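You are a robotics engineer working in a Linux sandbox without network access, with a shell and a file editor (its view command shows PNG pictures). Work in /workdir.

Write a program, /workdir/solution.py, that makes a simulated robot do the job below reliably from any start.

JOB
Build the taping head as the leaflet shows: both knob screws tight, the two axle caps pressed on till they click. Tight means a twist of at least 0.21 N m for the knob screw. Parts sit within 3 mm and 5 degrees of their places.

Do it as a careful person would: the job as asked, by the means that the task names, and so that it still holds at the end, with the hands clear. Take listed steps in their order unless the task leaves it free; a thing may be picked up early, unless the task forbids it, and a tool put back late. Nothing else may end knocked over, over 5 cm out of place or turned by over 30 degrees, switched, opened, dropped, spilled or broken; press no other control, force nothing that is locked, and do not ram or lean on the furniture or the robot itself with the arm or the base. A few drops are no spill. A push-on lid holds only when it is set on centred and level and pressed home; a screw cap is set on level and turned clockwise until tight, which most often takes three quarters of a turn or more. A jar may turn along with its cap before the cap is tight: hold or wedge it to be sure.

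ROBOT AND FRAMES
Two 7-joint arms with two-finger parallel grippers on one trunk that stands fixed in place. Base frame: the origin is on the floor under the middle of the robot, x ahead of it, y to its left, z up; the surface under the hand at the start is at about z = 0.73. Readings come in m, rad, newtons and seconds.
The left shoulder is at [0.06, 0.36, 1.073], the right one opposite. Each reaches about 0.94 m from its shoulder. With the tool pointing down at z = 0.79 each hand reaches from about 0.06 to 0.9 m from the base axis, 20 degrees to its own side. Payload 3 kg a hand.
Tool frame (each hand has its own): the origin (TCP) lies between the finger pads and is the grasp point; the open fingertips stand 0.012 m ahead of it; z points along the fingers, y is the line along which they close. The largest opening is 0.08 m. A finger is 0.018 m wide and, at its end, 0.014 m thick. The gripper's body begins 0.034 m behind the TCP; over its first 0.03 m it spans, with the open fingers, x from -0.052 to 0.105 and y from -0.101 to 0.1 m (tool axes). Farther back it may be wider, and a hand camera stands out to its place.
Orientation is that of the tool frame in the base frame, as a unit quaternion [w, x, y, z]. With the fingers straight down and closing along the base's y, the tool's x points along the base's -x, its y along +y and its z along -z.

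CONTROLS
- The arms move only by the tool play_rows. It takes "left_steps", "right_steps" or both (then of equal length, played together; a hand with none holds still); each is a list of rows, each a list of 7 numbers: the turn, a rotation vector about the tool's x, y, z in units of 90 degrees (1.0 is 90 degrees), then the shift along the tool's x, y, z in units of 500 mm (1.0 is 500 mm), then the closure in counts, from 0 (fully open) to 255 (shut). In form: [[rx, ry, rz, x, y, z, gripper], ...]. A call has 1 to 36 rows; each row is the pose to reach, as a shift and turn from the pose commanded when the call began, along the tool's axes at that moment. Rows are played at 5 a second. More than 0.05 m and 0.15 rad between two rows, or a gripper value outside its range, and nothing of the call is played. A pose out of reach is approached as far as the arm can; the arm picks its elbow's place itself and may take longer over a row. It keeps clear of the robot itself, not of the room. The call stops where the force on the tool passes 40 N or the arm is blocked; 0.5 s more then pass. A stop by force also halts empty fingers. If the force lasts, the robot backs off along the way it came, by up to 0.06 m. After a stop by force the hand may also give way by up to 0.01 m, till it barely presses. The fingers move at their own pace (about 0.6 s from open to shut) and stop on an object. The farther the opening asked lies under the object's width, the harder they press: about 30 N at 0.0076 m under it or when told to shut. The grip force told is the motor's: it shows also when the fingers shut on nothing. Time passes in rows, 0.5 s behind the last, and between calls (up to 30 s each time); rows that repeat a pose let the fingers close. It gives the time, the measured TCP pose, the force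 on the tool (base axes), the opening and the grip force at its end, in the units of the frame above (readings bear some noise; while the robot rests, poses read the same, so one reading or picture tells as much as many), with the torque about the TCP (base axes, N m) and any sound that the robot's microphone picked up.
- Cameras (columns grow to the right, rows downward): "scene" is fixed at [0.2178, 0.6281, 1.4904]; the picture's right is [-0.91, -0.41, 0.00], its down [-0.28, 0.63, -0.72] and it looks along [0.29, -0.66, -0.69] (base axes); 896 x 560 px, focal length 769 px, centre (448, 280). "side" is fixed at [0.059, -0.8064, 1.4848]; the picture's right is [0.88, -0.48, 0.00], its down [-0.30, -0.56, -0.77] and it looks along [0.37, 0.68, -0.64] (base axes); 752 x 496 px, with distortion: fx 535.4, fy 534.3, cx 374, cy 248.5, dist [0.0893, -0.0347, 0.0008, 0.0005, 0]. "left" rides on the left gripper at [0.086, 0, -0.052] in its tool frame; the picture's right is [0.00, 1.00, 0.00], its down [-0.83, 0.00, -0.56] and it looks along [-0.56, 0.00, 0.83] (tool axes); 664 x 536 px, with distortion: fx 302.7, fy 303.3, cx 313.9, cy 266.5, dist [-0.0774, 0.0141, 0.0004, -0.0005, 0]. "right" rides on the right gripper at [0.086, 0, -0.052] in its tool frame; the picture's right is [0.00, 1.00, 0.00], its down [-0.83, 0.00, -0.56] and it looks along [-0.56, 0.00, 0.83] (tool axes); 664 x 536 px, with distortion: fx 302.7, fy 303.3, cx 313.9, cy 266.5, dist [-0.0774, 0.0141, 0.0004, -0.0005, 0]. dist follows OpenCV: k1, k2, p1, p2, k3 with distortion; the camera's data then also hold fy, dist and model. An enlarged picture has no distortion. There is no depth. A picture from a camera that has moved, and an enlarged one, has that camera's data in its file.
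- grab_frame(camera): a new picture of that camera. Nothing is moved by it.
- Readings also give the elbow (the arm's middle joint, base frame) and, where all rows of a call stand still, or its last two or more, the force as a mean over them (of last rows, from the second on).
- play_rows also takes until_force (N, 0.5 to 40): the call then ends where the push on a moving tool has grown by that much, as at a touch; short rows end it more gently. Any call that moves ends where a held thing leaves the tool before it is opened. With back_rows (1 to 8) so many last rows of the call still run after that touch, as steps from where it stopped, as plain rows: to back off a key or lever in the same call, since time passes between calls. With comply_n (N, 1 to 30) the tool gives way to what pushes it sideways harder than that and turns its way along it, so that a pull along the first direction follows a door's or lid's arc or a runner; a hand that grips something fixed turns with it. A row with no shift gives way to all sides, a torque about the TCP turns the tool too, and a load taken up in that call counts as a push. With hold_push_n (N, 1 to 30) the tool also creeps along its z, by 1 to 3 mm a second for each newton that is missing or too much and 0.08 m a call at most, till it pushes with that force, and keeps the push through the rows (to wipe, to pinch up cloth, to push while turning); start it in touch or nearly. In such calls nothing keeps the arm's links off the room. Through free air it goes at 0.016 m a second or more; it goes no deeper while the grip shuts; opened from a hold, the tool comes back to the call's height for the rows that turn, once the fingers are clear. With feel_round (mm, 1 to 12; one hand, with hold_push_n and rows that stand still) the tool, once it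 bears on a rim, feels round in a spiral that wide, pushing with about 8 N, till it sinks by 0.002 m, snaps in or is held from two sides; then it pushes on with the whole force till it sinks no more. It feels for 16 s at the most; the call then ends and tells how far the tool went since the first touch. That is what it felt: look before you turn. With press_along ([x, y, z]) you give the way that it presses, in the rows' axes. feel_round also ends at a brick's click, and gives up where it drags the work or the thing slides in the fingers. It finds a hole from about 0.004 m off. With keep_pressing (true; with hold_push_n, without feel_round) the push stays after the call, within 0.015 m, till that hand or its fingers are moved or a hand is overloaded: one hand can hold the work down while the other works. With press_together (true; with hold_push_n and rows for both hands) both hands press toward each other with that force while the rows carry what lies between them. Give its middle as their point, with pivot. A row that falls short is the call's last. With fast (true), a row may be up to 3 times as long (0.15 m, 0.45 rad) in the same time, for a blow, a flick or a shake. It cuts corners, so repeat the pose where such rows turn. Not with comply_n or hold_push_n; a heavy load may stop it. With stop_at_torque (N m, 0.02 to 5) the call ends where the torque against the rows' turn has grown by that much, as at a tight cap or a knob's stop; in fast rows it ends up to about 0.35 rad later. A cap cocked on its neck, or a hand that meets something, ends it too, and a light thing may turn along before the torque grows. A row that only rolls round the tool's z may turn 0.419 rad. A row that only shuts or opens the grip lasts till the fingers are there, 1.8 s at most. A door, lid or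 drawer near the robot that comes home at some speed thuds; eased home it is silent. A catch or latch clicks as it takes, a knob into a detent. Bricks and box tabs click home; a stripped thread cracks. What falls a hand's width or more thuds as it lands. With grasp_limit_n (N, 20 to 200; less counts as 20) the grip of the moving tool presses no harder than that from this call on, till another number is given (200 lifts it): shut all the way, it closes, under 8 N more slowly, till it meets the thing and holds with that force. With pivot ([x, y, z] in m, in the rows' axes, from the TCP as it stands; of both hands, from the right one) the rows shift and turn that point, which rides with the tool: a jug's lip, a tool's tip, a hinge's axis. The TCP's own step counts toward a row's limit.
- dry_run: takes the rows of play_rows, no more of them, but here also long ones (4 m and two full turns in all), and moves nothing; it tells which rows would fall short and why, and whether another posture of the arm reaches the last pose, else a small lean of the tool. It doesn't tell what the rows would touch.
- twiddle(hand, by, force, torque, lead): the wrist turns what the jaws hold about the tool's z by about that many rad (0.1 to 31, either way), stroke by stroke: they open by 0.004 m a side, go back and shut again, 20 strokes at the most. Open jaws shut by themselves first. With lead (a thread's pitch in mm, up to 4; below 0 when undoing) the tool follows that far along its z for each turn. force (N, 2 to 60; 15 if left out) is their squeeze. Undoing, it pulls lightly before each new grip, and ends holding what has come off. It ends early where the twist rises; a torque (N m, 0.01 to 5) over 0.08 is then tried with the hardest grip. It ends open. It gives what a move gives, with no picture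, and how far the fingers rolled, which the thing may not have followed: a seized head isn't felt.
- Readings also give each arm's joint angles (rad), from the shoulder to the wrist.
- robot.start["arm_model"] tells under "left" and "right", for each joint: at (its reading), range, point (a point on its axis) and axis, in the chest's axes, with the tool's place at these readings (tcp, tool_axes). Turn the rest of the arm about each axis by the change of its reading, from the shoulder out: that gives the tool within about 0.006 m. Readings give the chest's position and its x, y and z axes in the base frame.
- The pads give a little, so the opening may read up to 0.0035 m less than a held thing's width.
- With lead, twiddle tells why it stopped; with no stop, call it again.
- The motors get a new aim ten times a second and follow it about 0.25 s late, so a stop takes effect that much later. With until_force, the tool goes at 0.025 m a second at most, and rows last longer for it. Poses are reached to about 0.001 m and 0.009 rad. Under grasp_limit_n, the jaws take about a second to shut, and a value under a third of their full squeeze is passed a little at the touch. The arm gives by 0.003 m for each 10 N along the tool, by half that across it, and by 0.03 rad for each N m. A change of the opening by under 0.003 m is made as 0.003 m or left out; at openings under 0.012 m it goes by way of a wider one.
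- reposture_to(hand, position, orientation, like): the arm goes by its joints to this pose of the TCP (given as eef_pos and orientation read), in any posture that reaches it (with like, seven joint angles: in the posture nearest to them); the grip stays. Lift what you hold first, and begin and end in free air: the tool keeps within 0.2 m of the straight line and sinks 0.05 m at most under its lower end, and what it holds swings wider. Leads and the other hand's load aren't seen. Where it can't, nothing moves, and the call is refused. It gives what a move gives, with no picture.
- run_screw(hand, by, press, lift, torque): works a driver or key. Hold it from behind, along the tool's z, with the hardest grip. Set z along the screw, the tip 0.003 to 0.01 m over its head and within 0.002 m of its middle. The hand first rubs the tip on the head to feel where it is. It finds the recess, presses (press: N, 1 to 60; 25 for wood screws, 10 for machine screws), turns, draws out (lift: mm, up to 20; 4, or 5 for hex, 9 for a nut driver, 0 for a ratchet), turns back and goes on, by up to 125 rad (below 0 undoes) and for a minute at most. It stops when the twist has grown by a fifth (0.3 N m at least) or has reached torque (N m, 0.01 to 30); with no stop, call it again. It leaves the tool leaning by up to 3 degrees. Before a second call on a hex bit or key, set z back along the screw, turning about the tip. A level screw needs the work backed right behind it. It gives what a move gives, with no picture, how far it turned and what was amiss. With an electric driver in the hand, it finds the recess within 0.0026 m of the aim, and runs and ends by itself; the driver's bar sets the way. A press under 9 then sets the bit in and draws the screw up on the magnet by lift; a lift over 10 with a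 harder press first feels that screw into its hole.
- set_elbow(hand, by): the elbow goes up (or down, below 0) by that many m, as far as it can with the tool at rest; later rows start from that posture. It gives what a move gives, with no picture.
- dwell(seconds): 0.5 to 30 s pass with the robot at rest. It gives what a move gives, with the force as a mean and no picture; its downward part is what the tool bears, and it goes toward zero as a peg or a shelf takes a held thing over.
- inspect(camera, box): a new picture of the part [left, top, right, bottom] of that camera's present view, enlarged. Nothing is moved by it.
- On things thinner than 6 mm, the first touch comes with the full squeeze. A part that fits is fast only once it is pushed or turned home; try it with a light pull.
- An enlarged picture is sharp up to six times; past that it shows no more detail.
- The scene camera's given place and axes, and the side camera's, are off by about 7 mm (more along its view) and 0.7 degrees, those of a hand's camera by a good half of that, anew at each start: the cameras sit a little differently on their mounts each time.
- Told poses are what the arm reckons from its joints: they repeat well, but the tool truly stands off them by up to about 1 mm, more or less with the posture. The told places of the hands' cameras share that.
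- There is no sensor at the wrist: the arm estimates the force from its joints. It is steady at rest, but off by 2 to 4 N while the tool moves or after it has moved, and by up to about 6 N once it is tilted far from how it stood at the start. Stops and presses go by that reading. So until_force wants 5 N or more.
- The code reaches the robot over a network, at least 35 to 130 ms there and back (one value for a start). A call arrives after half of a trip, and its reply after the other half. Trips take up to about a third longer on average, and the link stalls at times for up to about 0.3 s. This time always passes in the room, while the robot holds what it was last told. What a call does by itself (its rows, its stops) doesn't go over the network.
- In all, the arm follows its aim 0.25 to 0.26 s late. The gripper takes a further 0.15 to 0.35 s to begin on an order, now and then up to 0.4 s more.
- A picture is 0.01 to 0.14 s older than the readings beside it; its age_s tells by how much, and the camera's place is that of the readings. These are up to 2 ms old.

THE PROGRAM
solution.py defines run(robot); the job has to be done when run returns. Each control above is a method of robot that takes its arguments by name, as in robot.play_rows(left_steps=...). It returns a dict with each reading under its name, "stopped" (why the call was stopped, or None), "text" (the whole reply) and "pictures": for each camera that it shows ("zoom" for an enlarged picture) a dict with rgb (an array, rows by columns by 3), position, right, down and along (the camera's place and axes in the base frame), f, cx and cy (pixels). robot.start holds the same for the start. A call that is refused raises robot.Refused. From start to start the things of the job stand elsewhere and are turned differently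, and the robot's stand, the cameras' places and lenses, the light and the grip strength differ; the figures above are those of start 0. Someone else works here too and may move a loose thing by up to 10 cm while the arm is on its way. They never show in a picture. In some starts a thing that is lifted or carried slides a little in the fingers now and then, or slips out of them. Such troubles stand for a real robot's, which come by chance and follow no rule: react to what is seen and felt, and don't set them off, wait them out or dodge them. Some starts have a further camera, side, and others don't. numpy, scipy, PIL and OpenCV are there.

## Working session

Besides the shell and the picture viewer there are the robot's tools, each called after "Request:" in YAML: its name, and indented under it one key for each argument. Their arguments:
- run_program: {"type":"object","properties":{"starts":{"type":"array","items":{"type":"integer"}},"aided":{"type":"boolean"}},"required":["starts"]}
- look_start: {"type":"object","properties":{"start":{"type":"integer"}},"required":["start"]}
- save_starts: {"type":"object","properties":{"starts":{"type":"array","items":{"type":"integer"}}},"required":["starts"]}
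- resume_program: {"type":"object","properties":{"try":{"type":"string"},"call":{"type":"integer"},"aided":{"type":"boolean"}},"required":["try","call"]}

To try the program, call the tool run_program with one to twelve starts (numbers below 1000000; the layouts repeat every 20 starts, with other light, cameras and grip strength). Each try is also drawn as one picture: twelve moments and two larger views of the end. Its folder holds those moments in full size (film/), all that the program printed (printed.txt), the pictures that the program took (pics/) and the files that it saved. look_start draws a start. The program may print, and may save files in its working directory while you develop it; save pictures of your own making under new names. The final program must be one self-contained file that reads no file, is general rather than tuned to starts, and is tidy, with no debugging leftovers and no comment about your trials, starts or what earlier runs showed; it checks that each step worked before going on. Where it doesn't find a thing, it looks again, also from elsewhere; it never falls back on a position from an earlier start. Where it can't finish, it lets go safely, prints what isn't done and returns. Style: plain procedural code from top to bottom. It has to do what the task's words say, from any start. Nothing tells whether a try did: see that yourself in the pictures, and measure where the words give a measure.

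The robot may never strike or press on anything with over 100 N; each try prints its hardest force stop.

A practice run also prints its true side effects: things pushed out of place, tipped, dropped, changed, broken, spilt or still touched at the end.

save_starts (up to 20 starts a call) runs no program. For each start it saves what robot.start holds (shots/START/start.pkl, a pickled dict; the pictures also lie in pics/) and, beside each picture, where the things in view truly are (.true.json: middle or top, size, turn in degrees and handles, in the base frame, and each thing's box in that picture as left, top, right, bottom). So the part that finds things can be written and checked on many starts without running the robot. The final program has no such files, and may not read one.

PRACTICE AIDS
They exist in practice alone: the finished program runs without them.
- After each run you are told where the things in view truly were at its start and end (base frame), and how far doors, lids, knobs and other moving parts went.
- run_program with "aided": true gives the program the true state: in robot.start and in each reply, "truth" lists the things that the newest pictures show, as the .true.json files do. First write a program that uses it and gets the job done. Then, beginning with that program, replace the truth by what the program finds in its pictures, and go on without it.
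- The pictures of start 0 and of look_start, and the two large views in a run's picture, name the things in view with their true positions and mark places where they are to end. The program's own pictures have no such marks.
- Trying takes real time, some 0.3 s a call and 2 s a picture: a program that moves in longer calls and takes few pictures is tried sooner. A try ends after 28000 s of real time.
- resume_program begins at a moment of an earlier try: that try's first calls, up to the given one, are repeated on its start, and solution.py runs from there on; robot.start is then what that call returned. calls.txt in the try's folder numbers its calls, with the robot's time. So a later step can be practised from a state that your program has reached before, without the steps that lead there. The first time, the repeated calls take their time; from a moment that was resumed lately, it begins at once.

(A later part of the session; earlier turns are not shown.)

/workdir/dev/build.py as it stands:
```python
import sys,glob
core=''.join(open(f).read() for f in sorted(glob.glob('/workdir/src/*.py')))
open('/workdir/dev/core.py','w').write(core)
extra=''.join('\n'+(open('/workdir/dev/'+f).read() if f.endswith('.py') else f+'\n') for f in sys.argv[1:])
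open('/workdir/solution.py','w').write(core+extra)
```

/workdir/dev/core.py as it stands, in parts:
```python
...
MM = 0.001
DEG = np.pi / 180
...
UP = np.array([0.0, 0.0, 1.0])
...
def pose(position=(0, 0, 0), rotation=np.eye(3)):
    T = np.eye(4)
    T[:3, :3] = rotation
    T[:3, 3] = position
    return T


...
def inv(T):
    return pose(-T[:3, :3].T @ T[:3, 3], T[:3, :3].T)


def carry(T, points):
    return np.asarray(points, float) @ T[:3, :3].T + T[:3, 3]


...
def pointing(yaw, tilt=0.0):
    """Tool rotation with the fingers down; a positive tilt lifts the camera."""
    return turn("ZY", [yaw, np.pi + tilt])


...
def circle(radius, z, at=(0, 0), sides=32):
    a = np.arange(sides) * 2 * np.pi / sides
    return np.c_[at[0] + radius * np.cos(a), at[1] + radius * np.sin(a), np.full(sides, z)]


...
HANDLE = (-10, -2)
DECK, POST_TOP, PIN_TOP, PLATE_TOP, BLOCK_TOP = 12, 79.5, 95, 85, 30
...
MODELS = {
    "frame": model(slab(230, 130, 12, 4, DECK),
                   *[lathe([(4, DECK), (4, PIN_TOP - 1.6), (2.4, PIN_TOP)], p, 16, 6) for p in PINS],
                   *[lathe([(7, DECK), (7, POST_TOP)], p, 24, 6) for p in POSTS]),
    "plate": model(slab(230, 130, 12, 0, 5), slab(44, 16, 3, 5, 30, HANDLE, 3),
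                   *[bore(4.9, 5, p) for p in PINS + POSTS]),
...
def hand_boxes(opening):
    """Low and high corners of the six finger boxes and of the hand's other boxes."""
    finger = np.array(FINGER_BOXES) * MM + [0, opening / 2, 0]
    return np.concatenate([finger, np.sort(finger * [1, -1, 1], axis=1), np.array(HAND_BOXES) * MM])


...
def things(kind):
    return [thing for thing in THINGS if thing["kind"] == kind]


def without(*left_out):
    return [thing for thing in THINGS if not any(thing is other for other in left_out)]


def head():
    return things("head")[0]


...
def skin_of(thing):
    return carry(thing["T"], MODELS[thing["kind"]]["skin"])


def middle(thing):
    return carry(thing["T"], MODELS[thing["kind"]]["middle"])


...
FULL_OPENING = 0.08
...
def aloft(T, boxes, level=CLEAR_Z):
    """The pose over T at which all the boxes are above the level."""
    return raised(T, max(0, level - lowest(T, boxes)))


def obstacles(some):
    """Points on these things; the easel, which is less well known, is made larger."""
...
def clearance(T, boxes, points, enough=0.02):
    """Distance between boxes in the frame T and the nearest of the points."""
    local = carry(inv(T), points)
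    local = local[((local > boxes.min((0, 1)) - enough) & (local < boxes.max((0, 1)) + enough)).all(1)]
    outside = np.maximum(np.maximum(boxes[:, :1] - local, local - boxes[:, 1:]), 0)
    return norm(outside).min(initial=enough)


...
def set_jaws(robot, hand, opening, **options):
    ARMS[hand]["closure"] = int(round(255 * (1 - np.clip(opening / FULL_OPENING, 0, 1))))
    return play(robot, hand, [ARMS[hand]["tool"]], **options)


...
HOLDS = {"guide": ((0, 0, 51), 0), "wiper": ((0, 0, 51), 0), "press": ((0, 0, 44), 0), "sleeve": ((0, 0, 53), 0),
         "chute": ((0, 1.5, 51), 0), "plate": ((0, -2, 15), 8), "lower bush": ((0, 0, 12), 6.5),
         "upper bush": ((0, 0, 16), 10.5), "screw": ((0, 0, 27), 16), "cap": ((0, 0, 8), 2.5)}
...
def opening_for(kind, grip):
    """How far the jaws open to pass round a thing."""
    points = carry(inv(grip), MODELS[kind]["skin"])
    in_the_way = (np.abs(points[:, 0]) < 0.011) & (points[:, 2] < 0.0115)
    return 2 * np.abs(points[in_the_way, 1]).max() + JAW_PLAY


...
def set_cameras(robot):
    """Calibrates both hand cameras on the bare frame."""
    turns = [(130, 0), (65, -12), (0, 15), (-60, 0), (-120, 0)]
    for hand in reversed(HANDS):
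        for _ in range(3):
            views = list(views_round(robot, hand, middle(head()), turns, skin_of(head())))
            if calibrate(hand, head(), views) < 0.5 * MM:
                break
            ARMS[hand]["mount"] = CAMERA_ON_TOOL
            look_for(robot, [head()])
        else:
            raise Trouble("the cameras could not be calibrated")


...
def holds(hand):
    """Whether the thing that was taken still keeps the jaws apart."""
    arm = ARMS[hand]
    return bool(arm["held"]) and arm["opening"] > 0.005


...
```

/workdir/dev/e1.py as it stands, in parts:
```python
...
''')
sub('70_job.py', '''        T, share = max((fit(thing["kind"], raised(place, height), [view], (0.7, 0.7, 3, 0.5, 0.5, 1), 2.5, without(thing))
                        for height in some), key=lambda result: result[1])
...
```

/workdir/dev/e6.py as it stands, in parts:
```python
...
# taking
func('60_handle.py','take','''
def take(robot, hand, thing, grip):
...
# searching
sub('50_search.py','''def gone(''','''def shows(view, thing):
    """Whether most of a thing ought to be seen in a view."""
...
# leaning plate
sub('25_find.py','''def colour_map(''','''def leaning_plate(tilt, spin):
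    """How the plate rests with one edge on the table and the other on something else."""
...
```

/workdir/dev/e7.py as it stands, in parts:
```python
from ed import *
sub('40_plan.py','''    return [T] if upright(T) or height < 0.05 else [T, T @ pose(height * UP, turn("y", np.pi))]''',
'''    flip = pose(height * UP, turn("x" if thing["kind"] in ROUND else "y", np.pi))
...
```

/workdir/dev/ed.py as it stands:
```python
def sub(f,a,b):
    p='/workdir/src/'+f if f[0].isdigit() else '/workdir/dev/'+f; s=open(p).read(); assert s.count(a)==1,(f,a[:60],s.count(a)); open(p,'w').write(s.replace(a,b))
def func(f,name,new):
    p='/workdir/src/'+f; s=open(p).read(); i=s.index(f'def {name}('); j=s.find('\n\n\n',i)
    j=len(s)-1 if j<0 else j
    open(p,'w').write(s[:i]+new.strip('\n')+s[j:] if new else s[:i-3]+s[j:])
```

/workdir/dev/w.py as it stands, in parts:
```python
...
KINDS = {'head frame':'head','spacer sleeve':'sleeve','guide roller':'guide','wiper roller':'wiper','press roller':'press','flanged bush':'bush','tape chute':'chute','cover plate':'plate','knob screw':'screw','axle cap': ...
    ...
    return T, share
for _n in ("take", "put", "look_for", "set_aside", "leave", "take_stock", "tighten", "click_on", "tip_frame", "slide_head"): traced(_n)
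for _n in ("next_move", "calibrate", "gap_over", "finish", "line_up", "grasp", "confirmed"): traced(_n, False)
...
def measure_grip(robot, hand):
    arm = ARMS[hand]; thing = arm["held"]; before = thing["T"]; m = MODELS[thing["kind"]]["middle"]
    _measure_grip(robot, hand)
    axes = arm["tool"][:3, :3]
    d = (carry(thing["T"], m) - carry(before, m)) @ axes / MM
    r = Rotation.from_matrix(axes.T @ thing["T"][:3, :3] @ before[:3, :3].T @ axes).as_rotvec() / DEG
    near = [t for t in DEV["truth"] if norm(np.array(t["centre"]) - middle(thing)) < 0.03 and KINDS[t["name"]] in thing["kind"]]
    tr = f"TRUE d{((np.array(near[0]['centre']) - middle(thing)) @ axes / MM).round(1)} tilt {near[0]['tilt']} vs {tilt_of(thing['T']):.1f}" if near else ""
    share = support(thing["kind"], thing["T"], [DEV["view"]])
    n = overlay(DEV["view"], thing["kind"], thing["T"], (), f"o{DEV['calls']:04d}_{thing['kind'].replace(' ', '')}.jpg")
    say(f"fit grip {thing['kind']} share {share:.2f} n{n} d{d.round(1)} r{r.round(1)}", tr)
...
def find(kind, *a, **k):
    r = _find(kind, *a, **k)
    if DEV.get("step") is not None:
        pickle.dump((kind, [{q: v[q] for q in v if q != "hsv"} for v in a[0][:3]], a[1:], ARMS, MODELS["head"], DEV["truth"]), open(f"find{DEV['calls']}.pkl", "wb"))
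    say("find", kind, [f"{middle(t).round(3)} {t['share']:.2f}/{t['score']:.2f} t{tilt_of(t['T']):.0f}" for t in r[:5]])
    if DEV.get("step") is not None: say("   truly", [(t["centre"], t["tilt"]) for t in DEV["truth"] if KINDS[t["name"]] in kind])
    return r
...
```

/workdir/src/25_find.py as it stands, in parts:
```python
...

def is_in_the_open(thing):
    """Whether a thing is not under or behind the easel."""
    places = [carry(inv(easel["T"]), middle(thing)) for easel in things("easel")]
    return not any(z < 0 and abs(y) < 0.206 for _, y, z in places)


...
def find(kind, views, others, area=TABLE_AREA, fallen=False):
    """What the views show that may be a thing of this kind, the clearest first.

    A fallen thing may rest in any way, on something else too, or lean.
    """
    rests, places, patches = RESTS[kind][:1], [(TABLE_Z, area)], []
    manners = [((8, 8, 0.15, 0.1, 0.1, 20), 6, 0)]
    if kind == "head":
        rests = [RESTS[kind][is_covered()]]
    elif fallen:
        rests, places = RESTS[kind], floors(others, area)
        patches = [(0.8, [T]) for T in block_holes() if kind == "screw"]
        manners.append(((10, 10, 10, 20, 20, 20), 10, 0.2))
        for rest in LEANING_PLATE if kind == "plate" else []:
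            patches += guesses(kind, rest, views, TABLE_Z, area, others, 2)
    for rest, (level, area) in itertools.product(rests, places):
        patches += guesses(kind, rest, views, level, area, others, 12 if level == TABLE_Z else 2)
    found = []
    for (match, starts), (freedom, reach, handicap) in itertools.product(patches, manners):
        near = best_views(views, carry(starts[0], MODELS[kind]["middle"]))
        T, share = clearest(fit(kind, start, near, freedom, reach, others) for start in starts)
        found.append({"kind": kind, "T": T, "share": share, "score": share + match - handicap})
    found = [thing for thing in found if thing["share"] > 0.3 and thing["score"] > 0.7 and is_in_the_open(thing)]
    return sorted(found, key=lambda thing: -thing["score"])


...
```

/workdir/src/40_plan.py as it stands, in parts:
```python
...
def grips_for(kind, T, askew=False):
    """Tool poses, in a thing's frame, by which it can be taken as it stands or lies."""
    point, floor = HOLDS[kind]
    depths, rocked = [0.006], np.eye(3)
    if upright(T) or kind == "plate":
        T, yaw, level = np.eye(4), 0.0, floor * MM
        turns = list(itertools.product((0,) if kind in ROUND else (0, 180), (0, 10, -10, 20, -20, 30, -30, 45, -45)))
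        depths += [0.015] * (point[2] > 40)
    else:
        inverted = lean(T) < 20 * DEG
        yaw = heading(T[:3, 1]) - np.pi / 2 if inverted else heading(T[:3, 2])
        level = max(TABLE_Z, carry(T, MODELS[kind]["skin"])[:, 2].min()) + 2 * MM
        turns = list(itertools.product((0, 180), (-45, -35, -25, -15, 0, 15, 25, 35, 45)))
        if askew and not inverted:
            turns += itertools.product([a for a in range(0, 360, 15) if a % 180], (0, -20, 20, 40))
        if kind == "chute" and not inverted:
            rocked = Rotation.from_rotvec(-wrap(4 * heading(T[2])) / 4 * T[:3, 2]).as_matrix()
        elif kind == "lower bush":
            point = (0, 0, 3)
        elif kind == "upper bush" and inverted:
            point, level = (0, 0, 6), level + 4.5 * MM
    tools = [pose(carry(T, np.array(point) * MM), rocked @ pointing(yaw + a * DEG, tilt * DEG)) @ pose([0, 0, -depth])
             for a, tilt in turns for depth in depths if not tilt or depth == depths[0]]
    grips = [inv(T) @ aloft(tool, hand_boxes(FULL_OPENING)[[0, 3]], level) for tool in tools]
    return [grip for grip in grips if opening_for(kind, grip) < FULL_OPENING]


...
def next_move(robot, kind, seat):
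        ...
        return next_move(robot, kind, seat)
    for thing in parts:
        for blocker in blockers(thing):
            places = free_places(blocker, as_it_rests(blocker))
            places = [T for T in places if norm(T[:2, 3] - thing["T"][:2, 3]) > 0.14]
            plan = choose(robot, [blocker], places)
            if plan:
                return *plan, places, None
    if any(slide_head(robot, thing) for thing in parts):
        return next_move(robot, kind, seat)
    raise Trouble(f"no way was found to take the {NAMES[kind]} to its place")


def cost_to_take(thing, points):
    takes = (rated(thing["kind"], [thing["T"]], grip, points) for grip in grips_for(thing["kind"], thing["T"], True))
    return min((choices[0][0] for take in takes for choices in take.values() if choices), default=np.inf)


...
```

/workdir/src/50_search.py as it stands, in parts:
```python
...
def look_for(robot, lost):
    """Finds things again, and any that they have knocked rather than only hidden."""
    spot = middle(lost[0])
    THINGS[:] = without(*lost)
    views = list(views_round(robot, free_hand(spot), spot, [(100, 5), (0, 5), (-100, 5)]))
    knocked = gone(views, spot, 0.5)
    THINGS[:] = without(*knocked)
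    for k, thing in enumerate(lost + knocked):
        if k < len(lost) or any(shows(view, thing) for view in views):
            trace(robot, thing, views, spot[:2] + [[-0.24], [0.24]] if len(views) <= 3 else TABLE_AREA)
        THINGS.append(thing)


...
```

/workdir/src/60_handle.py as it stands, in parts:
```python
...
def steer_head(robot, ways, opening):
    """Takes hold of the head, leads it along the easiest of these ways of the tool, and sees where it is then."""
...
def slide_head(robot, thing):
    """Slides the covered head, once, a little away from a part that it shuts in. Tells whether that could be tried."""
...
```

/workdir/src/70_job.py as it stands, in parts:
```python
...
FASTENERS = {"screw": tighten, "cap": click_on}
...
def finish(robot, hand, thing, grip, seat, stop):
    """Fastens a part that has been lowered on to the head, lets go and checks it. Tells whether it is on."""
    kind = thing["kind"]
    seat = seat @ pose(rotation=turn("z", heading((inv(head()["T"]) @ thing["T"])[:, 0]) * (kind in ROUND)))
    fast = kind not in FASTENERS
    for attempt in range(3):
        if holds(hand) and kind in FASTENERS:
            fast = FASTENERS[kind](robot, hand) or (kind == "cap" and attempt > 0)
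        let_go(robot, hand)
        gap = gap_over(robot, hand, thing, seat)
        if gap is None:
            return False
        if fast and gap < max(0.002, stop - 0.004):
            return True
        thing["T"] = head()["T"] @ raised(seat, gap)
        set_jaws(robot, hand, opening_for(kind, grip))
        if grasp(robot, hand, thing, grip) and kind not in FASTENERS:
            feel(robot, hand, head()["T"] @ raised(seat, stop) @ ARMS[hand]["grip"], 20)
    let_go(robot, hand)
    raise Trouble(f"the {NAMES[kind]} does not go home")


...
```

View /workdir/runs/029_start135/film.png

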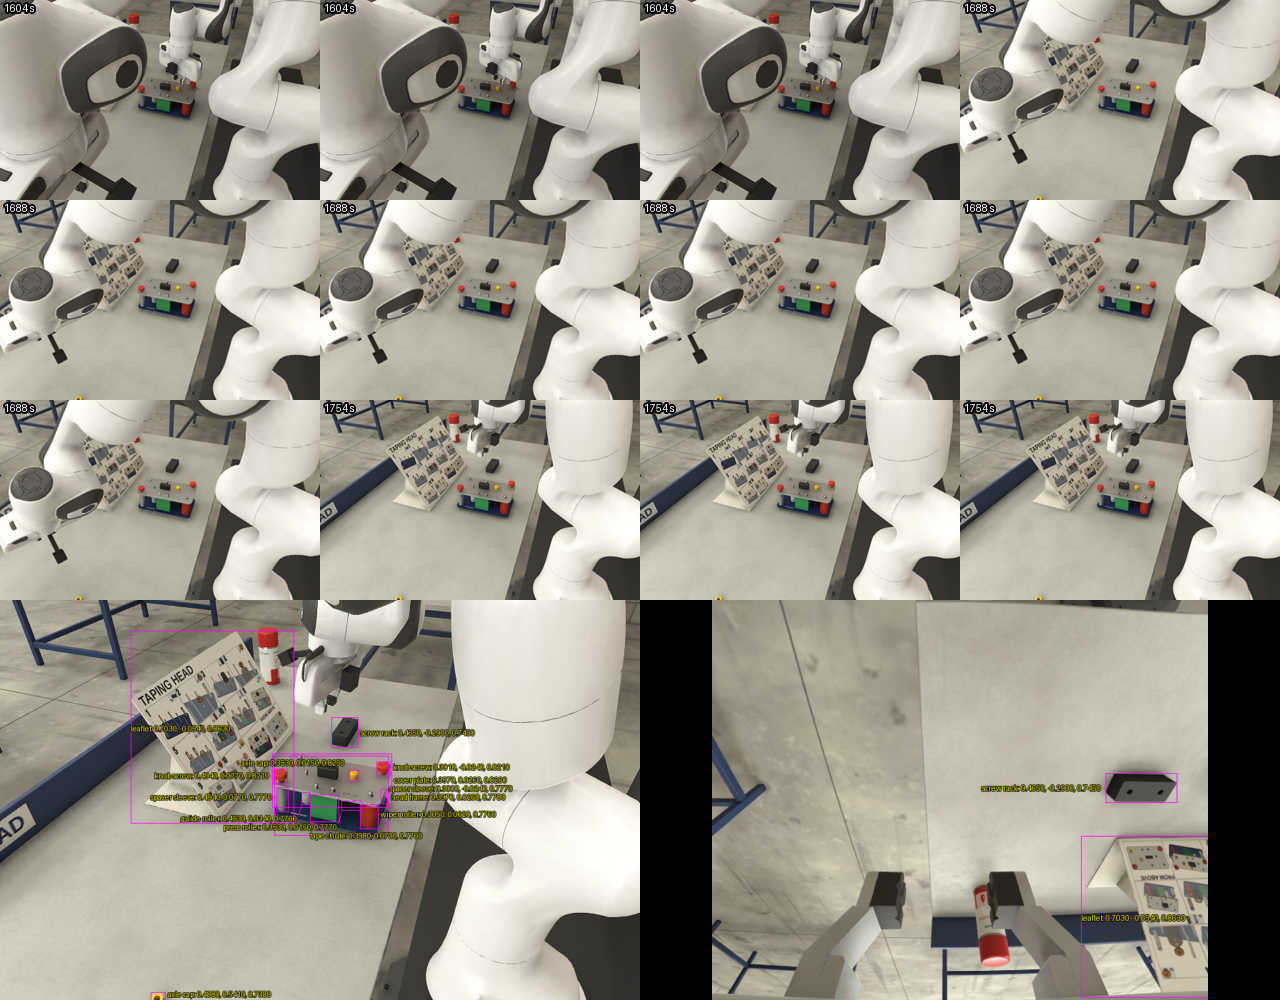

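```bash
cd /workdir/dev; cat > e.py <<'E'
from ed import *
func('60_handle.py','slide_head','''def shift_head(robot, thing):
    """Lifts the screwed-up head, once, a little away from a cap that it shuts in. Tells whether that could be tried."""
    if thing["kind"] != "cap" or head().get("shifted"):
        return False
    shell, neighbours = MODELS["head"]["skin"], obstacles(without(head()))
    bounds, beyond = np.array([[shell.min(0), shell.max(0)]]), obstacles(without(head(), thing))
    shifts = [shift for shift in circle(0.028, 0, sides=12)
              if clearance(pose(shift) @ head()["T"], bounds, neighbours) > 0.005]
    costs = [cost_to_take(thing, np.vstack([beyond, skin_of(head()) + shift])) for shift in shifts]
    if min(costs, default=np.inf) == np.inf:
        return False
    head()["shifted"] = True
    hop = [(0, 0), (0, 4), (0, 8), (0.3, 8), (0.7, 8), (1, 8), (1, 6), (1, 3), (1, 0)]
    track = np.array([pose(share * shifts[np.argmin(costs)] + height * MM * UP) for share, height in hop])
    holds_on_handle = [pose(np.array([*HANDLE, PLATE_TOP + 20]) * MM, pointing(yaw * DEG)) for yaw in (0, 180)]
    steer_head(robot, [track @ head()["T"] @ hold for hold in holds_on_handle], 0.03)
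    return True
''')
sub('40_plan.py','slide_head(','shift_head(')
sub('w.py','"slide_head"','"shift_head"')
sub('w.py','if KINDS[t["name"]] in kind]','if KINDS.get(t["name"], "?") in kind]')
sub('w.py','and KINDS[t["name"]] in thing["kind"]]','and KINDS.get(t["name"], "?") in thing["kind"]]')
E
python e.py; python build.py w.py 'MAX_CALLS=1700; RESUME=("x135",14)'
```

```text
(no output)
```

Request:
resume_program:
  try: "026_start135"
  call: 1054
  aided: true

```text
start 135: the program ran to its end; ended at 1939 s after 142 calls; force stops 0; side effects: none; picture: runs/030_start135/film.png
truly, at the start (base frame, m): head frame middle [0.391, 0.03, 0.778], turned -178.0 degrees; spacer sleeve middle [0.295, 0.175, 0.764], turned 88.0 degrees; spacer sleeve middle [0.499, 0.219, 0.764], turned 91.0 degrees; guide roller middle [0.259, -0.131, 0.763], turned -91.0 degrees; guide roller middle [0.248, 0.268, 0.763], turned -49.0 degrees; guide roller middle [0.402, 0.195, 0.763], turned 103.0 degrees; wiper roller middle [0.53, 0.317, 0.763], turned 53.0 degrees; press roller middle [0.361, 0.421, 0.758], turned 136.0 degrees; flanged bush middle [0.429, -0.111, 0.739], turned 132.0 degrees; flanged bush middle [0.353, 0.147, 0.739], turned -69.0 degrees; tape chute middle [0.655, 0.266, 0.763], turned 81.0 degrees; cover plate middle [0.317, -0.286, 0.746], turned -93.0 degrees; knob screw middle [0.575, -0.31, 0.74], turned 64.0 degrees; knob screw middle [0.554, -0.268, 0.74], turned -17.0 degrees; axle cap middle [0.452, -0.16, 0.738], turned -174.0 degrees; axle cap middle [0.306, -0.134, 0.738], turned 113.0 degrees
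truly, at the end (base frame, m): head frame middle [0.412, 0.018, 0.778], turned -178.0 degrees; spacer sleeve middle [0.315, -0.032, 0.777], turned 27.0 degrees; guide roller middle [0.426, -0.025, 0.776], turned -59.0 degrees; guide roller middle [0.467, 0.026, 0.776], turned 103.0 degrees; guide roller middle [0.501, -0.021, 0.776], turned 89.0 degrees; wiper roller middle [0.319, 0.053, 0.776], turned 40.0 degrees; press roller middle [0.368, 0.007, 0.777], turned 68.0 degrees; tape chute middle [0.412, 0.062, 0.776], turned -178.0 degrees; cover plate middle [0.411, 0.018, 0.826], turned -178.0 degrees; knob screw middle [0.315, -0.033, 0.821], turned -156.0 degrees; knob screw middle [0.508, 0.069, 0.821], turned 148.0 degrees; axle cap middle [0.319, 0.054, 0.825], turned 178.0 degrees; axle cap middle [0.488, 0.541, 0.738], turned 177.0 degrees
```

```bash
cd /workdir/dev; cut -c1-300 ../runs/030_start135/log.txt | head -24
```

```text
[1054 0s] ===== step 14 cap
[1054 0s]  > tip_frame 
[1054 0s]  < tip_frame = False cpu0.0
[1054 0s]  > shift_head  cap@[0.474 0.107 0.738]
[1059 1726s]   play_rows {'until_force': 10} |  | F [-0.9, 0.5, -1.7] M [-0.07, -0.23, 0.19] gap 0.0302 z 0.8343
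[1064 1734s]   fit measure_thing head share 0.90 n552 d[-2.6  1.4  0.6] r[-0.  0.  0.]
[1064 1734s]  < shift_head = True cpu2.2
[1069 1743s]  < next_move = (cap@[0.474 0.107 0.738], right, [0.4747 0.1104 0.7475]y86t30.0, ([0.3179 0.0519 0.8207]y-178t0.2), head@[0.411 0.017 0.788]) cpu0.5
[1069 1743s] < next_move = (cap@[0.474 0.107 0.738], right, [0.4747 0.1104 0.7475]y86t30.0, ([0.3179 0.0519 0.8207]y-178t0.2), head@[0.411 0.017 0.788]) cpu4.8
[1069 1743s] > take  right cap@[0.474 0.107 0.738] [0.003  0.     0.0174]y0t30.0
[1073 1750s]  fit gone cap share 0.10 n58 d[ 0.3 -5.9 -0. ] r[ 0.  0. -0.]
[1073 1750s]  > look_for  (cap@[0.474 0.107 0.738])
[1082 1765s]   find cap ['[0.367 0.006 0.823] 0.82/1.34 t0', '[0.368 0.007 0.823] 0.71/1.23 t180', '[0.367 0.007 0.825] 0.89/1.21 t1', '[0.367 0.007 0.822] 0.75/1.07 t178', '[0.368 0.007 0.824] 0.51/1.01 t90']
[1082 1765s]      truly [([0.368, 0.007, 0.825], 0), ([0.488, 0.541, 0.738], 180)]
[1085 1774s]    fit measure_thing cap share 0.60 n22 d[-0.1  1.4  0. ] r[ 0.  -0.   0.1]
[1085 1774s]      MULTI 0.83 d[ 0.4 -3.1 -0.1]
[1085 1774s]   < confirmed = (cap@[0.368 0.003 0.823]) cpu0.3
[1085 1774s]  < look_for = None cpu4.6
[1085 1774s] < take = False cpu5.0
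[1087 1774s] < next_move = (cap@[0.368 0.003 0.823], right, [0.3677 0.0033 0.8295]y74t0.0, ([0.3179 0.0519 0.8207]y-178t0.2), head@[0.411 0.017 0.788]) cpu0.6
[1087 1774s] > take  right cap@[0.368 0.003 0.823] [ 0.     -0.      0.0145]y0t0.0
[1092 1778s]  fit measure_thing cap share 0.54 n19 d[-0.6  1.7 -0. ] r[-0.  -0.   1.5]
[1092 1778s]    MULTI 0.77 d[-0.  5.  0.]
[1092 1778s]  > look_for  (cap@[0.368 0.003 0.823])
```

```bash
cd /workdir/dev; cat > e.py <<'E'
from ed import *
func('25_find.py','is_in_the_open','''def is_loose(thing):
    """Whether what seems to be a thing is neither behind the easel nor a part that has been fitted already."""
    for easel in things("easel"):
        _, across, out = carry(inv(easel["T"]), middle(thing))
        if out < 0 and abs(across) < 0.206:
            return False
    for built in things("head"):
        core = carry(inv(built["T"]), 0.6 * skin_of(thing) + 0.4 * middle(thing))
        fitted = MODELS["head"]["planes"][len(MODELS["frame"]["planes"]):]
        if sum((core @ planes[:, :3].T < planes[:, 3]).all(1).mean() for planes in fitted) > 0.3:
            return False
    return True
''')
sub('25_find.py','and is_in_the_open(thing)]','and is_loose(thing)]')
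sub('50_search.py','''    for k, thing in enumerate(lost + knocked):
        if k < len(lost) or any''','''    for k, thing in sorted(enumerate(lost + knocked), key=lambda entry: entry[1]["kind"] != "head"):
        if k < len(lost) or any''')
E
python e.py; python build.py w.py 'MAX_CALLS=1700; RESUME=("x135",14)'
```

```text
(no output)
```

Request:
resume_program:
  try: "026_start135"
  call: 1054
  aided: true

```text
start 135: the program ran to its end; ended at 1930 s after 136 calls; force stops 0; side effects: none; picture: runs/031_start135/film.png
truly, at the start (base frame, m): head frame middle [0.391, 0.03, 0.778], turned -178.0 degrees; spacer sleeve middle [0.295, 0.175, 0.764], turned 88.0 degrees; spacer sleeve middle [0.499, 0.219, 0.764], turned 91.0 degrees; guide roller middle [0.259, -0.131, 0.763], turned -91.0 degrees; guide roller middle [0.248, 0.268, 0.763], turned -49.0 degrees; guide roller middle [0.402, 0.195, 0.763], turned 103.0 degrees; wiper roller middle [0.53, 0.317, 0.763], turned 53.0 degrees; press roller middle [0.361, 0.421, 0.758], turned 136.0 degrees; flanged bush middle [0.429, -0.111, 0.739], turned 132.0 degrees; flanged bush middle [0.353, 0.147, 0.739], turned -69.0 degrees; tape chute middle [0.655, 0.266, 0.763], turned 81.0 degrees; cover plate middle [0.317, -0.286, 0.746], turned -93.0 degrees; knob screw middle [0.575, -0.31, 0.74], turned 64.0 degrees; knob screw middle [0.554, -0.268, 0.74], turned -17.0 degrees; axle cap middle [0.452, -0.16, 0.738], turned -174.0 degrees; axle cap middle [0.306, -0.134, 0.738], turned 113.0 degrees
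truly, at the end (base frame, m): head frame middle [0.411, 0.018, 0.778], turned -178.0 degrees; spacer sleeve middle [0.315, -0.033, 0.777], turned 27.0 degrees; guide roller middle [0.425, -0.025, 0.776], turned -59.0 degrees; guide roller middle [0.467, 0.026, 0.776], turned 103.0 degrees; guide roller middle [0.501, -0.021, 0.776], turned 89.0 degrees; wiper roller middle [0.318, 0.053, 0.776], turned 40.0 degrees; press roller middle [0.368, 0.007, 0.777], turned 68.0 degrees; tape chute middle [0.412, 0.062, 0.776], turned -178.0 degrees; cover plate middle [0.411, 0.018, 0.826], turned -178.0 degrees; knob screw middle [0.315, -0.033, 0.821], turned -156.0 degrees; axle cap middle [0.368, 0.007, 0.825], turned 157.0 degrees; axle cap middle [0.318, 0.054, 0.826], turned -130.0 degrees
```

```bash
cd /workdir/dev; cut -c1-230 ../runs/031_start135/log.txt | sed -n 10,50p
```

```text
[1069 1743s] > take  right cap@[0.474 0.107 0.738] [0.003  0.     0.0174]y0t30.0
[1073 1750s]  fit gone cap share 0.23 n53 d[ 1.7 -5.9 -0. ] r[ 0. -0.  0.]
[1073 1750s]  > look_for  (cap@[0.474 0.107 0.738])
[1082 1765s]   find cap []
[1082 1765s]      truly [([0.368, 0.007, 0.825], 0), ([0.488, 0.541, 0.738], 180)]
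[1082 1765s]   < confirmed = () cpu0.0
[1111 1806s]   find cap ['[0.486 0.54  0.738] 0.86/1.56 t180', '[0.486 0.542 0.738] 0.67/1.37 t0', '[0.486 0.54  0.737] 0.85/1.35 t177', '[0.486 0.539 0.739] 0.63/1.30 t90', '[0.486 0.541 0.74 ] 0.77/1.27 t3']
[1111 1806s]      truly [([0.368, 0.007, 0.825], 0), ([0.488, 0.541, 0.738], 180)]
[1116 1822s]    fit measure_thing cap share 1.00 n79 d[ 0.7 -0.2 -0. ] r[-0.  -0.   0.2]
[1116 1822s]   < confirmed = (cap@[0.487 0.54  0.738]) cpu0.1
[1116 1822s]  < look_for = None cpu14.3
[1116 1822s] < take = False cpu14.8
[1118 1822s] < next_move = (cap@[0.487 0.54  0.738], left, [0.4911 0.5385 0.7468]y-18t45.0, ([0.6179 0.3815 0.75  ]y0t75.0, [0.6189 0.3776 0.75  ]y30t75.0, [0.6218 0.3748 0.75  ]y60t75.0, [0.6256 0.3738 0.75  ]y90t75.0, [0.6295 0.
[1118 1822s] > take  left cap@[0.487 0.54  0.738] [-0.0042 -0.     -0.0009]y-0t45.0
[1123 1834s]  fit measure_thing cap share 1.00 n75 d[-0.1  0.8  0.1] r[0.  0.  0.5]
[1125 1837s]  fit measure_thing cap share 1.00 n75 d[ 0.2  0.1 -0. ] r[0.  0.  0.1]
[1127 1840s]   play_rows {'until_force': 10} |  | F [-0.2, 1.3, 1.2] M [-0.21, 0.08, 0.36] gap 0.0299 z 0.7464
[1128 1841s]  < grasp = True cpu0.0
[1129 1845s] < take = True cpu0.1
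[1129 1845s] > put  left None ([0.6179 0.3815 0.75  ]y0t75.0, [0.6189 0.3776 0.75  ]y30t75.0, [0.6218 0.3748 0.75  ]y60t75.0, [0.6256 0.3738 0.75  ]y90t75.0, [0.6295 0.3748 0.75  ]y-240t75.0)
[1133 1849s]   fit grip cap share 1.00 n61 d[-1.   0.1 -0.4] r[-0. -0. -0.] TRUE d[ 0.6  0.5 -1.2] tilt 105 vs 105.3
[1135 1852s]   fit grip cap share 1.00 n61 d[-0.2  0.1 -0.1] r[-0. -0. -0.] TRUE d[ 0.4  0.4 -0.1] tilt 105 vs 104.7
[1136 1853s]  < line_up = [0.6189 0.3854 0.75  ]y-30t75.0 cpu0.2
[1136 1853s]  residual [0.4 0.2 2.3]
[1137 1854s]  play_rows {'until_force': 10} |  | F [-0.6, 0.5, -1.8] M [-0.14, -0.37, -0.02] gap 0.0172 z 0.7538
[1137 1854s]  lowered True [-0.4 -0.  -0.5]
[1137 1854s] < put = [0.6189 0.3854 0.75  ]y-30t75.0 cpu0.2
[1137 1854s] > leave  left [0.6189 0.3854 0.75  ]y-30t75.0
[1139 1859s]  > look_for  (cap@[0.626 0.381 0.748])
[1148 1873s]   find cap ['[0.618 0.384 0.739] 0.74/1.53 t90', '[0.618 0.384 0.738] 0.75/1.34 t92', '[0.618 0.384 0.738] 0.51/1.28 t180', '[0.618 0.384 0.738] 0.45/1.23 t0', '[0.617 0.384 0.733] 0.61/1.19 t170']
[1148 1873s]      truly [([0.368, 0.007, 0.825], 0), ([0.619, 0.385, 0.739], 90)]
[1151 1879s]    fit measure_thing cap share 0.96 n96 d[-0.1  0.1  0. ] r[-0.3 -0.7  1.3]
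[1151 1879s]   < confirmed = (cap@[0.618 0.384 0.739]) cpu0.1
[1151 1879s]  < look_for = None cpu1.4
[1151 1879s] < leave = None cpu1.4
[1153 1879s] < next_move = (cap@[0.618 0.384 0.739], left, [0.6217 0.3819 0.7468]y-29t45.0, ([0.3175 0.052  0.8205]y-178t0.2), head@[0.411 0.018 0.787]) cpu0.1
[1153 1879s] > take  left cap@[0.618 0.384 0.739] [-0.0078  0.      0.0123]y-0t44.2
[1158 1883s]  fit measure_thing cap share 0.96 n78 d[-0.1  0.8  0.1] r[ 0.4  0.8 -0.5]
[1160 1885s]  fit measure_thing cap share 0.97 n78 d[ 0.4 -0.4  0.2] r[-0.2 -0.1 -0.1]
[1162 1889s]   play_rows {'until_force': 10} |  | F [0.2, -0.3, 1.7] M [0.17, -0.03, 0.42] gap 0.0302 z 0.7463
[1163 1890s]  < grasp = True cpu0.0
```

```bash
cd /workdir/dev; cut -c1-330 ../runs/031_start135/log.txt | tail -18; cat sum.py; cat t24.py
```

```text
[1172 1902s]   fit measure_thing head share 0.89 n658 d[ 0.4 -0.5 -0.2] r[ 0.1  0.1 -0.3]
[1173 1904s]  < line_up = [0.3177 0.0523 0.8206]y-118t0.4 cpu1.0
[1173 1904s]  residual [-0.5  0.4  8.6]
[1174 1905s]  play_rows {'until_force': 10} |  | F [-1.9, 2.3, 3.9] M [-0.18, 0.06, -0.02] gap 0.0172 z 0.8345
[1174 1905s]  lowered True [0.5 0.1 2.1]
[1174 1905s] < put = [0.3177 0.0523 0.8206]y-118t0.4 cpu1.0
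[1175 1907s]  play_rows {'until_force': 28} | stopped in row 5 (left hand): the force on the tool changed by as much as was asked; the commanded pose now lies on the row's line, as far along as the tool got | F [-3.5, 3.8, 3.2] M [-0.17, -0.16, -0.06] gap 0.0172 z 0.8305
[1178 1910s]   fit measure_thing head share 0.89 n433 d[-0.3  0.3 -0.1] r[ 0.  -0.   0.2]
[1179 1910s]   fit seated cap share 0.99 n83 d[-0.3 -0.1  1.1] r[-0.2  0.1  0. ]
[1179 1910s]  < gap_over = 0.0011226093730387632 cpu0.5
[1182 1917s]   play_rows {'until_force': 10} |  | F [-0.9, 0.1, 0.3] M [-0.27, -0.12, -0.05] gap 0.0311 z 0.8307
[1183 1918s]  < grasp = True cpu0.0
[1184 1920s]  play_rows {'until_force': 28} | stopped in row 5 (left hand): the force on the tool changed by as much as was asked; the commanded pose now lies on the row's line, as far along as the tool got | F [-0.2, 0.2, 0.3] M [-0.36, -0.16, -0.2] gap 0.017 z 0.8305
[1187 1924s]   fit measure_thing head share 0.90 n437 d[ 0.   0.2 -0. ] r[-0.  -0.   0.1]
[1188 1924s]   fit seated cap share 0.99 n83 d[-0.4  0.   1.2] r[-0.2  0.1  0. ]
[1188 1924s]  < gap_over = 0.0012012201874148642 cpu0.5
[1188 1924s] < finish = True cpu1.0
[1190 1930s] end
import sys,glob,re
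for d in sorted(sum((glob.glob(f'/workdir/runs/{a}*') for a in sys.argv[1:]),[])):
    L=open(d+'/log.txt').read().split('\n'); print('#####',d.split('/')[-1],L[-2][:40], '|', open(d+'/printed.txt').read().strip().replace('\n',' / ')[:200])
    step=''; n=0; L=[re.sub(r'\{.hold_push_n[^}]*\}|/ stopped in row 10.*measured one','hold_push',l) for l in L]
    for l in L:
        l=re.sub(r'the force on the tool changed by as much as was asked; the commanded pose now lies on the row.s line, as far along as the tool got','force',l)
        if '=====' in l: step=l.split('step ')[1]; continue
        m=re.search(r'share ([0-9.]+) n\d+ d\[([^]]*)\] r\[([^]]*)\]',l); show=False
        if m:
            sh=float(m[1]); dd=max(abs(float(x)) for x in m[2].split()); rr=[abs(float(x)) for x in m[3].split()]
            show= sh<0.7 or dd>(4 if 'measure_thing' in l else 1.8) or max(rr[:2])>2
            if 'gone' in l: show=sh<0.35
        elif re.search(r'hold_push|> take .*(cap|screw)' if not step else r'hold_push|40 N|= False|put = None|gap_over = None|FORCED|MULTI|out of reach|FAILED|REFUSED|look_for  |tip_frame  |set_aside  |Error|File |dry |reposture',l): show=True
        elif 'find' in l and step: show=True
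        elif 'stopped' in l and 'twiddle' not in l and not ('screw' in step and 'force |' in l): show=True
        elif 'twiddle' in l and 'stopped' in l and 'torque asked' not in l: show=True
        elif 'heard' in l and 'snap' not in l: show=True
        if show:
            n+=1
            if n<=int(__import__('os').environ.get('N',25)): print(' ',step,'|',re.sub(r'\s+',' ',l)[:230])
    if n>25: print('  ...',n)
from t20 import *
KINDS = {'head frame':'head','spacer sleeve':'sleeve','guide roller':'guide','wiper roller':'wiper','press roller':'press','flanged bush':'bush','tape chute':'chute','cover plate':'plate','knob screw':'screw','axle cap':'cap'}
runs=sorted(os.path.basename(d) for p in sys.argv[2:] for d in glob.glob(f'/workdir/runs/{p}*'))[int(sys.argv[1])::2]
for run in runs:
    try: V=stock(run)
    except Exception as e: print(run,'ERR',e); continue
    tr=truth(int(run.split('start')[1])); out=[]
    for kind,count in KIT.items():
        c=find(kind,V,THINGS); ch=[]; doubts=0
        for t in c:
            if len(ch)==count: break
            if any(norm(middle(t)-middle(o))<0.015 for o in without(head())+ch): continue
            d=min([norm(np.array(x['centre'])[:2]-middle(t)[:2]) for x in tr if KINDS.get(x['name'],'?') in kind],default=0)
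            if d>0.012:
                out.append(f"FALSE {kind} {t['share']:.2f}/{t['score']:.2f} d{d:.3f}"); continue
            if t['score']<1.15: out.append(f"doubt {kind} {t['share']:.2f}/{t['score']:.2f}")
            ch.append(t)
        if len(ch)<count: out.append(f'MISSING {kind}')
        THINGS.extend(ch)
    print(run,len(V),out,flush=True)
```

```bash
cd /workdir/runs; for f in 0[123]*/log.txt; do awk -v f=${f%/log.txt} '/> take .* cap@/{g=$NF} /until_force.: 28/{s=($0 ~ /snap/)?"snap":"NONE"; match($0,/F \[[^]]*\]/); F=substr($0,RSTART,RLENGTH); st=($0 ~ /40 N|4[0-9] N/)?"40N":(($0 ~ /stopped/)?"stop":"run"); getline a; while (a !~ /gap_over/ && (getline a)>0); split(a,b," = "); print f, g, s, st, substr(b[2],1,7)}' $f; done > /tmp/caps.txt; wc -l /tmp/caps.txt; grep NONE /tmp/caps.txt; echo; awk '{t=$2; sub(/.*t/,"",t); k=int(t/10+0.5)*10; n[k" "$3" "$4]++; if($3=="snap"){ if($5>m[k])m[k]=$5}} END{for(i in n)print i,n[i]; for(i in m) print "maxgap",i,m[i]}' /tmp/caps.txt | sort -n
```

```text
85 /tmp/caps.txt
017_start41 0.0159]y0t10.0 NONE stop 0.00055
022_start86 0.0122]y-0t45.0 NONE stop 0.00112
022_start86 0.0122]y-0t45.0 NONE stop 0.00110
026_start129 0.0123]y-0t44.9 NONE run 0.00113
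026_start129 0.0123]y-0t44.9 NONE run 0.00113
031_start135 0.0123]y-0t44.2 NONE stop 0.00112
031_start135 0.0123]y-0t44.2 NONE stop 0.00120

0 snap 40N 5
0 snap run 30
0 snap stop 14
maxgap 0 0.00086
maxgap 10 2.54612
maxgap 20 3.19304
maxgap 30 0.00059
maxgap 50 6.02550
10 NONE stop 1
10 snap 40N 2
10 snap run 7
10 snap stop 4
20 snap run 9
20 snap stop 3
30 snap run 1
30 snap stop 1
40 NONE run 2
40 NONE stop 2
50 NONE stop 2
50 snap 40N 1
50 snap stop 1
```

```bash
cd /workdir/dev; cat > e.py <<'E'
from ed import *
sub('70_job.py','''            fast = FASTENERS[kind](robot, hand) or (kind == "cap" and attempt > 0)''','''            fast = FASTENERS[kind](robot, hand)''')
sub('70_job.py','''    for attempt in range(3):
        if holds(hand) and kind in FASTENERS''','''    for _ in range(3):
        if holds(hand) and kind in FASTENERS''')
sub('70_job.py','''        set_jaws(robot, hand, opening_for(kind, grip))
''','''        grip = aloft(grip, hand_boxes(FULL_OPENING)[[0, 3]], HOLDS[kind][1] * MM)
        set_jaws(robot, hand, opening_for(kind, grip))
''')
E
python e.py; python build.py w.py 'MAX_CALLS=1700; RESUME=("x135",14)'
```

```text
(no output)
```

Request:
resume_program:
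  try: "026_start135"
  call: 1054
  aided: true

```text
start 135: the program ran to its end; ended at 1928 s after 136 calls; force stops 1, the hardest at 40 N; side effects: none; picture: runs/032_start135/film.png
truly, at the start (base frame, m): head frame middle [0.391, 0.03, 0.778], turned -178.0 degrees; spacer sleeve middle [0.295, 0.175, 0.764], turned 88.0 degrees; spacer sleeve middle [0.499, 0.219, 0.764], turned 91.0 degrees; guide roller middle [0.259, -0.131, 0.763], turned -91.0 degrees; guide roller middle [0.248, 0.268, 0.763], turned -49.0 degrees; guide roller middle [0.402, 0.195, 0.763], turned 103.0 degrees; wiper roller middle [0.53, 0.317, 0.763], turned 53.0 degrees; press roller middle [0.361, 0.421, 0.758], turned 136.0 degrees; flanged bush middle [0.429, -0.111, 0.739], turned 132.0 degrees; flanged bush middle [0.353, 0.147, 0.739], turned -69.0 degrees; tape chute middle [0.655, 0.266, 0.763], turned 81.0 degrees; cover plate middle [0.317, -0.286, 0.746], turned -93.0 degrees; knob screw middle [0.575, -0.31, 0.74], turned 64.0 degrees; knob screw middle [0.554, -0.268, 0.74], turned -17.0 degrees; axle cap middle [0.452, -0.16, 0.738], turned -174.0 degrees; axle cap middle [0.306, -0.134, 0.738], turned 113.0 degrees
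truly, at the end (base frame, m): head frame middle [0.41, 0.017, 0.778], turned -178.0 degrees; spacer sleeve middle [0.314, -0.033, 0.777], turned 27.0 degrees; guide roller middle [0.424, -0.026, 0.776], turned -59.0 degrees; guide roller middle [0.466, 0.025, 0.776], turned 104.0 degrees; guide roller middle [0.5, -0.022, 0.776], turned 89.0 degrees; wiper roller middle [0.318, 0.053, 0.776], turned 40.0 degrees; press roller middle [0.367, 0.006, 0.777], turned 68.0 degrees; tape chute middle [0.411, 0.062, 0.776], turned -178.0 degrees; cover plate middle [0.41, 0.017, 0.826], turned -178.0 degrees; knob screw middle [0.314, -0.034, 0.821], turned -156.0 degrees; axle cap middle [0.367, 0.006, 0.825], turned 157.0 degrees; axle cap middle [0.317, 0.053, 0.825], turned -107.0 degrees
```

```bash
cd /workdir/dev; grep -E "> take|until_force.: 28|gap_over|grasp|finish" ../runs/032_start135/log.txt | cut -c1-200 | tail -9
```

```text
[1128 1838s]  < grasp = True cpu0.0
[1153 1875s] > take  left cap@[0.619 0.379 0.739] [-0.008  -0.      0.0116]y0t54.2
[1163 1886s]  < grasp = True cpu0.0
[1175 1903s]  play_rows {'until_force': 28} | stopped in row 5 (left hand): the force on the tool passed its limit at 40 N (the readings are from after the stop); the commanded pose is now the measure
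[1179 1907s]  < gap_over = 0.0009736159775344255 cpu0.5
[1183 1916s]  < grasp = True cpu0.0
[1184 1917s]  play_rows {'until_force': 28} | heard: snap / stopped in row 5 (left hand): the force on the tool changed by as much as was asked; the commanded pose now lies on the row's line, as far a
[1188 1921s]  < gap_over = -0.0002924211070796101 cpu0.5
[1188 1921s] < finish = True cpu1.1
```

```bash
cd /workdir/dev; cat > e.py <<'E'
from ed import *
sub('40_plan.py','''        elif kind == "lower bush":
            point = (0, 0, 3)
''','''        elif kind == "cap" and not inverted:
            point = (0, 0, 11)
        elif kind == "lower bush":
            point = (0, 0, 3)
''')
E
python e.py; python build.py w.py 'MAX_CALLS=1700; RESUME=("x135",14)'
```

```text
(no output)
```

Request:
resume_program:
  try: "026_start135"
  call: 1054
  aided: true

```text
start 135: the program ran to its end; ended at 1916 s after 127 calls; force stops 0; side effects: none; picture: runs/033_start135/film.png
truly, at the start (base frame, m): head frame middle [0.391, 0.03, 0.778], turned -178.0 degrees; spacer sleeve middle [0.295, 0.175, 0.764], turned 88.0 degrees; spacer sleeve middle [0.499, 0.219, 0.764], turned 91.0 degrees; guide roller middle [0.259, -0.131, 0.763], turned -91.0 degrees; guide roller middle [0.248, 0.268, 0.763], turned -49.0 degrees; guide roller middle [0.402, 0.195, 0.763], turned 103.0 degrees; wiper roller middle [0.53, 0.317, 0.763], turned 53.0 degrees; press roller middle [0.361, 0.421, 0.758], turned 136.0 degrees; flanged bush middle [0.429, -0.111, 0.739], turned 132.0 degrees; flanged bush middle [0.353, 0.147, 0.739], turned -69.0 degrees; tape chute middle [0.655, 0.266, 0.763], turned 81.0 degrees; cover plate middle [0.317, -0.286, 0.746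], turned -93.0 degrees; knob screw middle [0.575, -0.31, 0.74], turned 64.0 degrees; knob screw middle [0.554, -0.268, 0.74], turned -17.0 degrees; axle cap middle [0.452, -0.16, 0.738], turned -174.0 degrees; axle cap middle [0.306, -0.134, 0.738], turned 113.0 degrees
truly, at the end (base frame, m): head frame middle [0.41, 0.018, 0.778], turned -178.0 degrees; spacer sleeve middle [0.313, -0.032, 0.777], turned 27.0 degrees; guide roller middle [0.423, -0.025, 0.776], turned -59.0 degrees; guide roller middle [0.465, 0.026, 0.776], turned 103.0 degrees; guide roller middle [0.499, -0.021, 0.776], turned 89.0 degrees; wiper roller middle [0.317, 0.054, 0.776], turned 40.0 degrees; press roller middle [0.366, 0.007, 0.777], turned 68.0 degrees; tape chute middle [0.411, 0.063, 0.776], turned -178.0 degrees; cover plate middle [0.409, 0.018, 0.826], turned -178.0 degrees; knob screw middle [0.313, -0.032, 0.821], turned -156.0 degrees; axle cap middle [0.366, 0.007, 0.825], turned 157.0 degrees; axle cap middle [0.317, 0.054, 0.825], turned -108.0 degrees
```

```bash
cd /workdir/dev; grep -E "> take|until_force.: 28|gap_over|grasp|finish|fit grip" ../runs/033_start135/log.txt | cut -c1-200 | tail -12
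```

```text
[1069 1743s] > take  right cap@[0.474 0.107 0.738] [0.003  0.     0.0174]y0t30.0
[1118 1820s] > take  left cap@[0.487 0.54  0.738] [-0.0042 -0.     -0.001 ]y-0t45.0
[1128 1839s]  < grasp = True cpu0.0
[1133 1847s]   fit grip cap share 1.00 n61 d[-0.3  0.3 -0.2] r[0. 0. 0.] TRUE d[-0.   0.8 -0.6] tilt 105 vs 104.6
[1135 1850s]   fit grip cap share 0.98 n61 d[-0.2  0.1 -0.1] r[-0. -0. -0.] TRUE d[ 0.2  0.7 -0.5] tilt 105 vs 105.2
[1153 1877s] > take  left cap@[0.616 0.38  0.739] [-0.0079 -0.      0.0145]y0t54.2
[1163 1888s]  < grasp = True cpu0.0
[1168 1897s]   fit grip cap share 0.86 n79 d[-0.3  0.2 -0.3] r[-0. -0.  0.] TRUE d[-0.2  0.8 -0.8] tilt 1 vs 0.4
[1171 1900s]   fit grip cap share 0.87 n79 d[-0.1  0.2 -0.1] r[ 0. -0. -0.] TRUE d[ 0.2  0.2 -0.3] tilt 2 vs 0.7
[1175 1905s]  play_rows {'until_force': 28} | heard: snap | F [-4.1, 6.4, 20.8] M [-0.31, 0.01, -0.12] gap 0.017 z 0.8304
[1179 1910s]  < gap_over = -0.00015267324773637903 cpu0.5
[1179 1910s] < finish = True cpu0.5
```

```bash
cd /workdir/dev; python build.py; awk 'length>120{print FILENAME":"FNR": "$0}' ../src/*.py; python - <<'E'
import ast,collections
src=open('/workdir/solution.py').read(); t=ast.parse(src)
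loads=collections.Counter(n.id for n in ast.walk(t) if isinstance(n,ast.Name) and isinstance(n.ctx,ast.Load))
for n in t.body:
    names=[n.name] if isinstance(n,(ast.FunctionDef,ast.ClassDef)) else [x.id for x in ast.walk(n) if isinstance(x,ast.Name) and isinstance(x.ctx,ast.Store)] if isinstance(n,ast.Assign) else [a.asname or a.name for a in n.names] if isinstance(n,(ast.Import,ast.ImportFrom)) else []
    for x in names:
        if not loads[x]: print('unused',x)
top={n.name for n in t.body if isinstance(n,ast.FunctionDef)}
for f in ast.walk(t):
    if isinstance(f,ast.FunctionDef):
        st={n.id for n in ast.walk(f) if isinstance(n,ast.Name) and isinstance(n.ctx,ast.Store)}|{a.arg for a in f.args.args}
        ld={n.id for n in ast.walk(f) if isinstance(n,ast.Name) and isinstance(n.ctx,ast.Load)}
        if st-ld-{'_'}: print(f.name,'unused local',st-ld-{'_'})
        if st&top: print(f.name,'shadows',st&top)
print(len(src.split('\n')))
E
python -m pyflakes ../solution.py 2>&1 | head -3
```

```text
../src/25_find.py:27:     "cap": [(0, 0, "yellow", circle(9, 12), 1), (90, 0, "yellow", circle(9, 9), 8), (180, 0, "yellow", circle(9, 12), 1)],
../src/25_find.py:194:     points = np.array([[*(np.array(at) + gap * np.array(out)), 0] for gap in (-45, -22, -2, 14, 30, 50) for at, out in rim]) * MM
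../src/60_handle.py:58:         if not stopped and (measure_thing(view, thing, 2) or not shows(view, thing)) and grasp(robot, hand, thing, grip):
unused run
behind shadows {'leave'}
travel shadows {'rise'}
cost_to_take shadows {'take'}
1758
python3.13: No module named pyflakes
```

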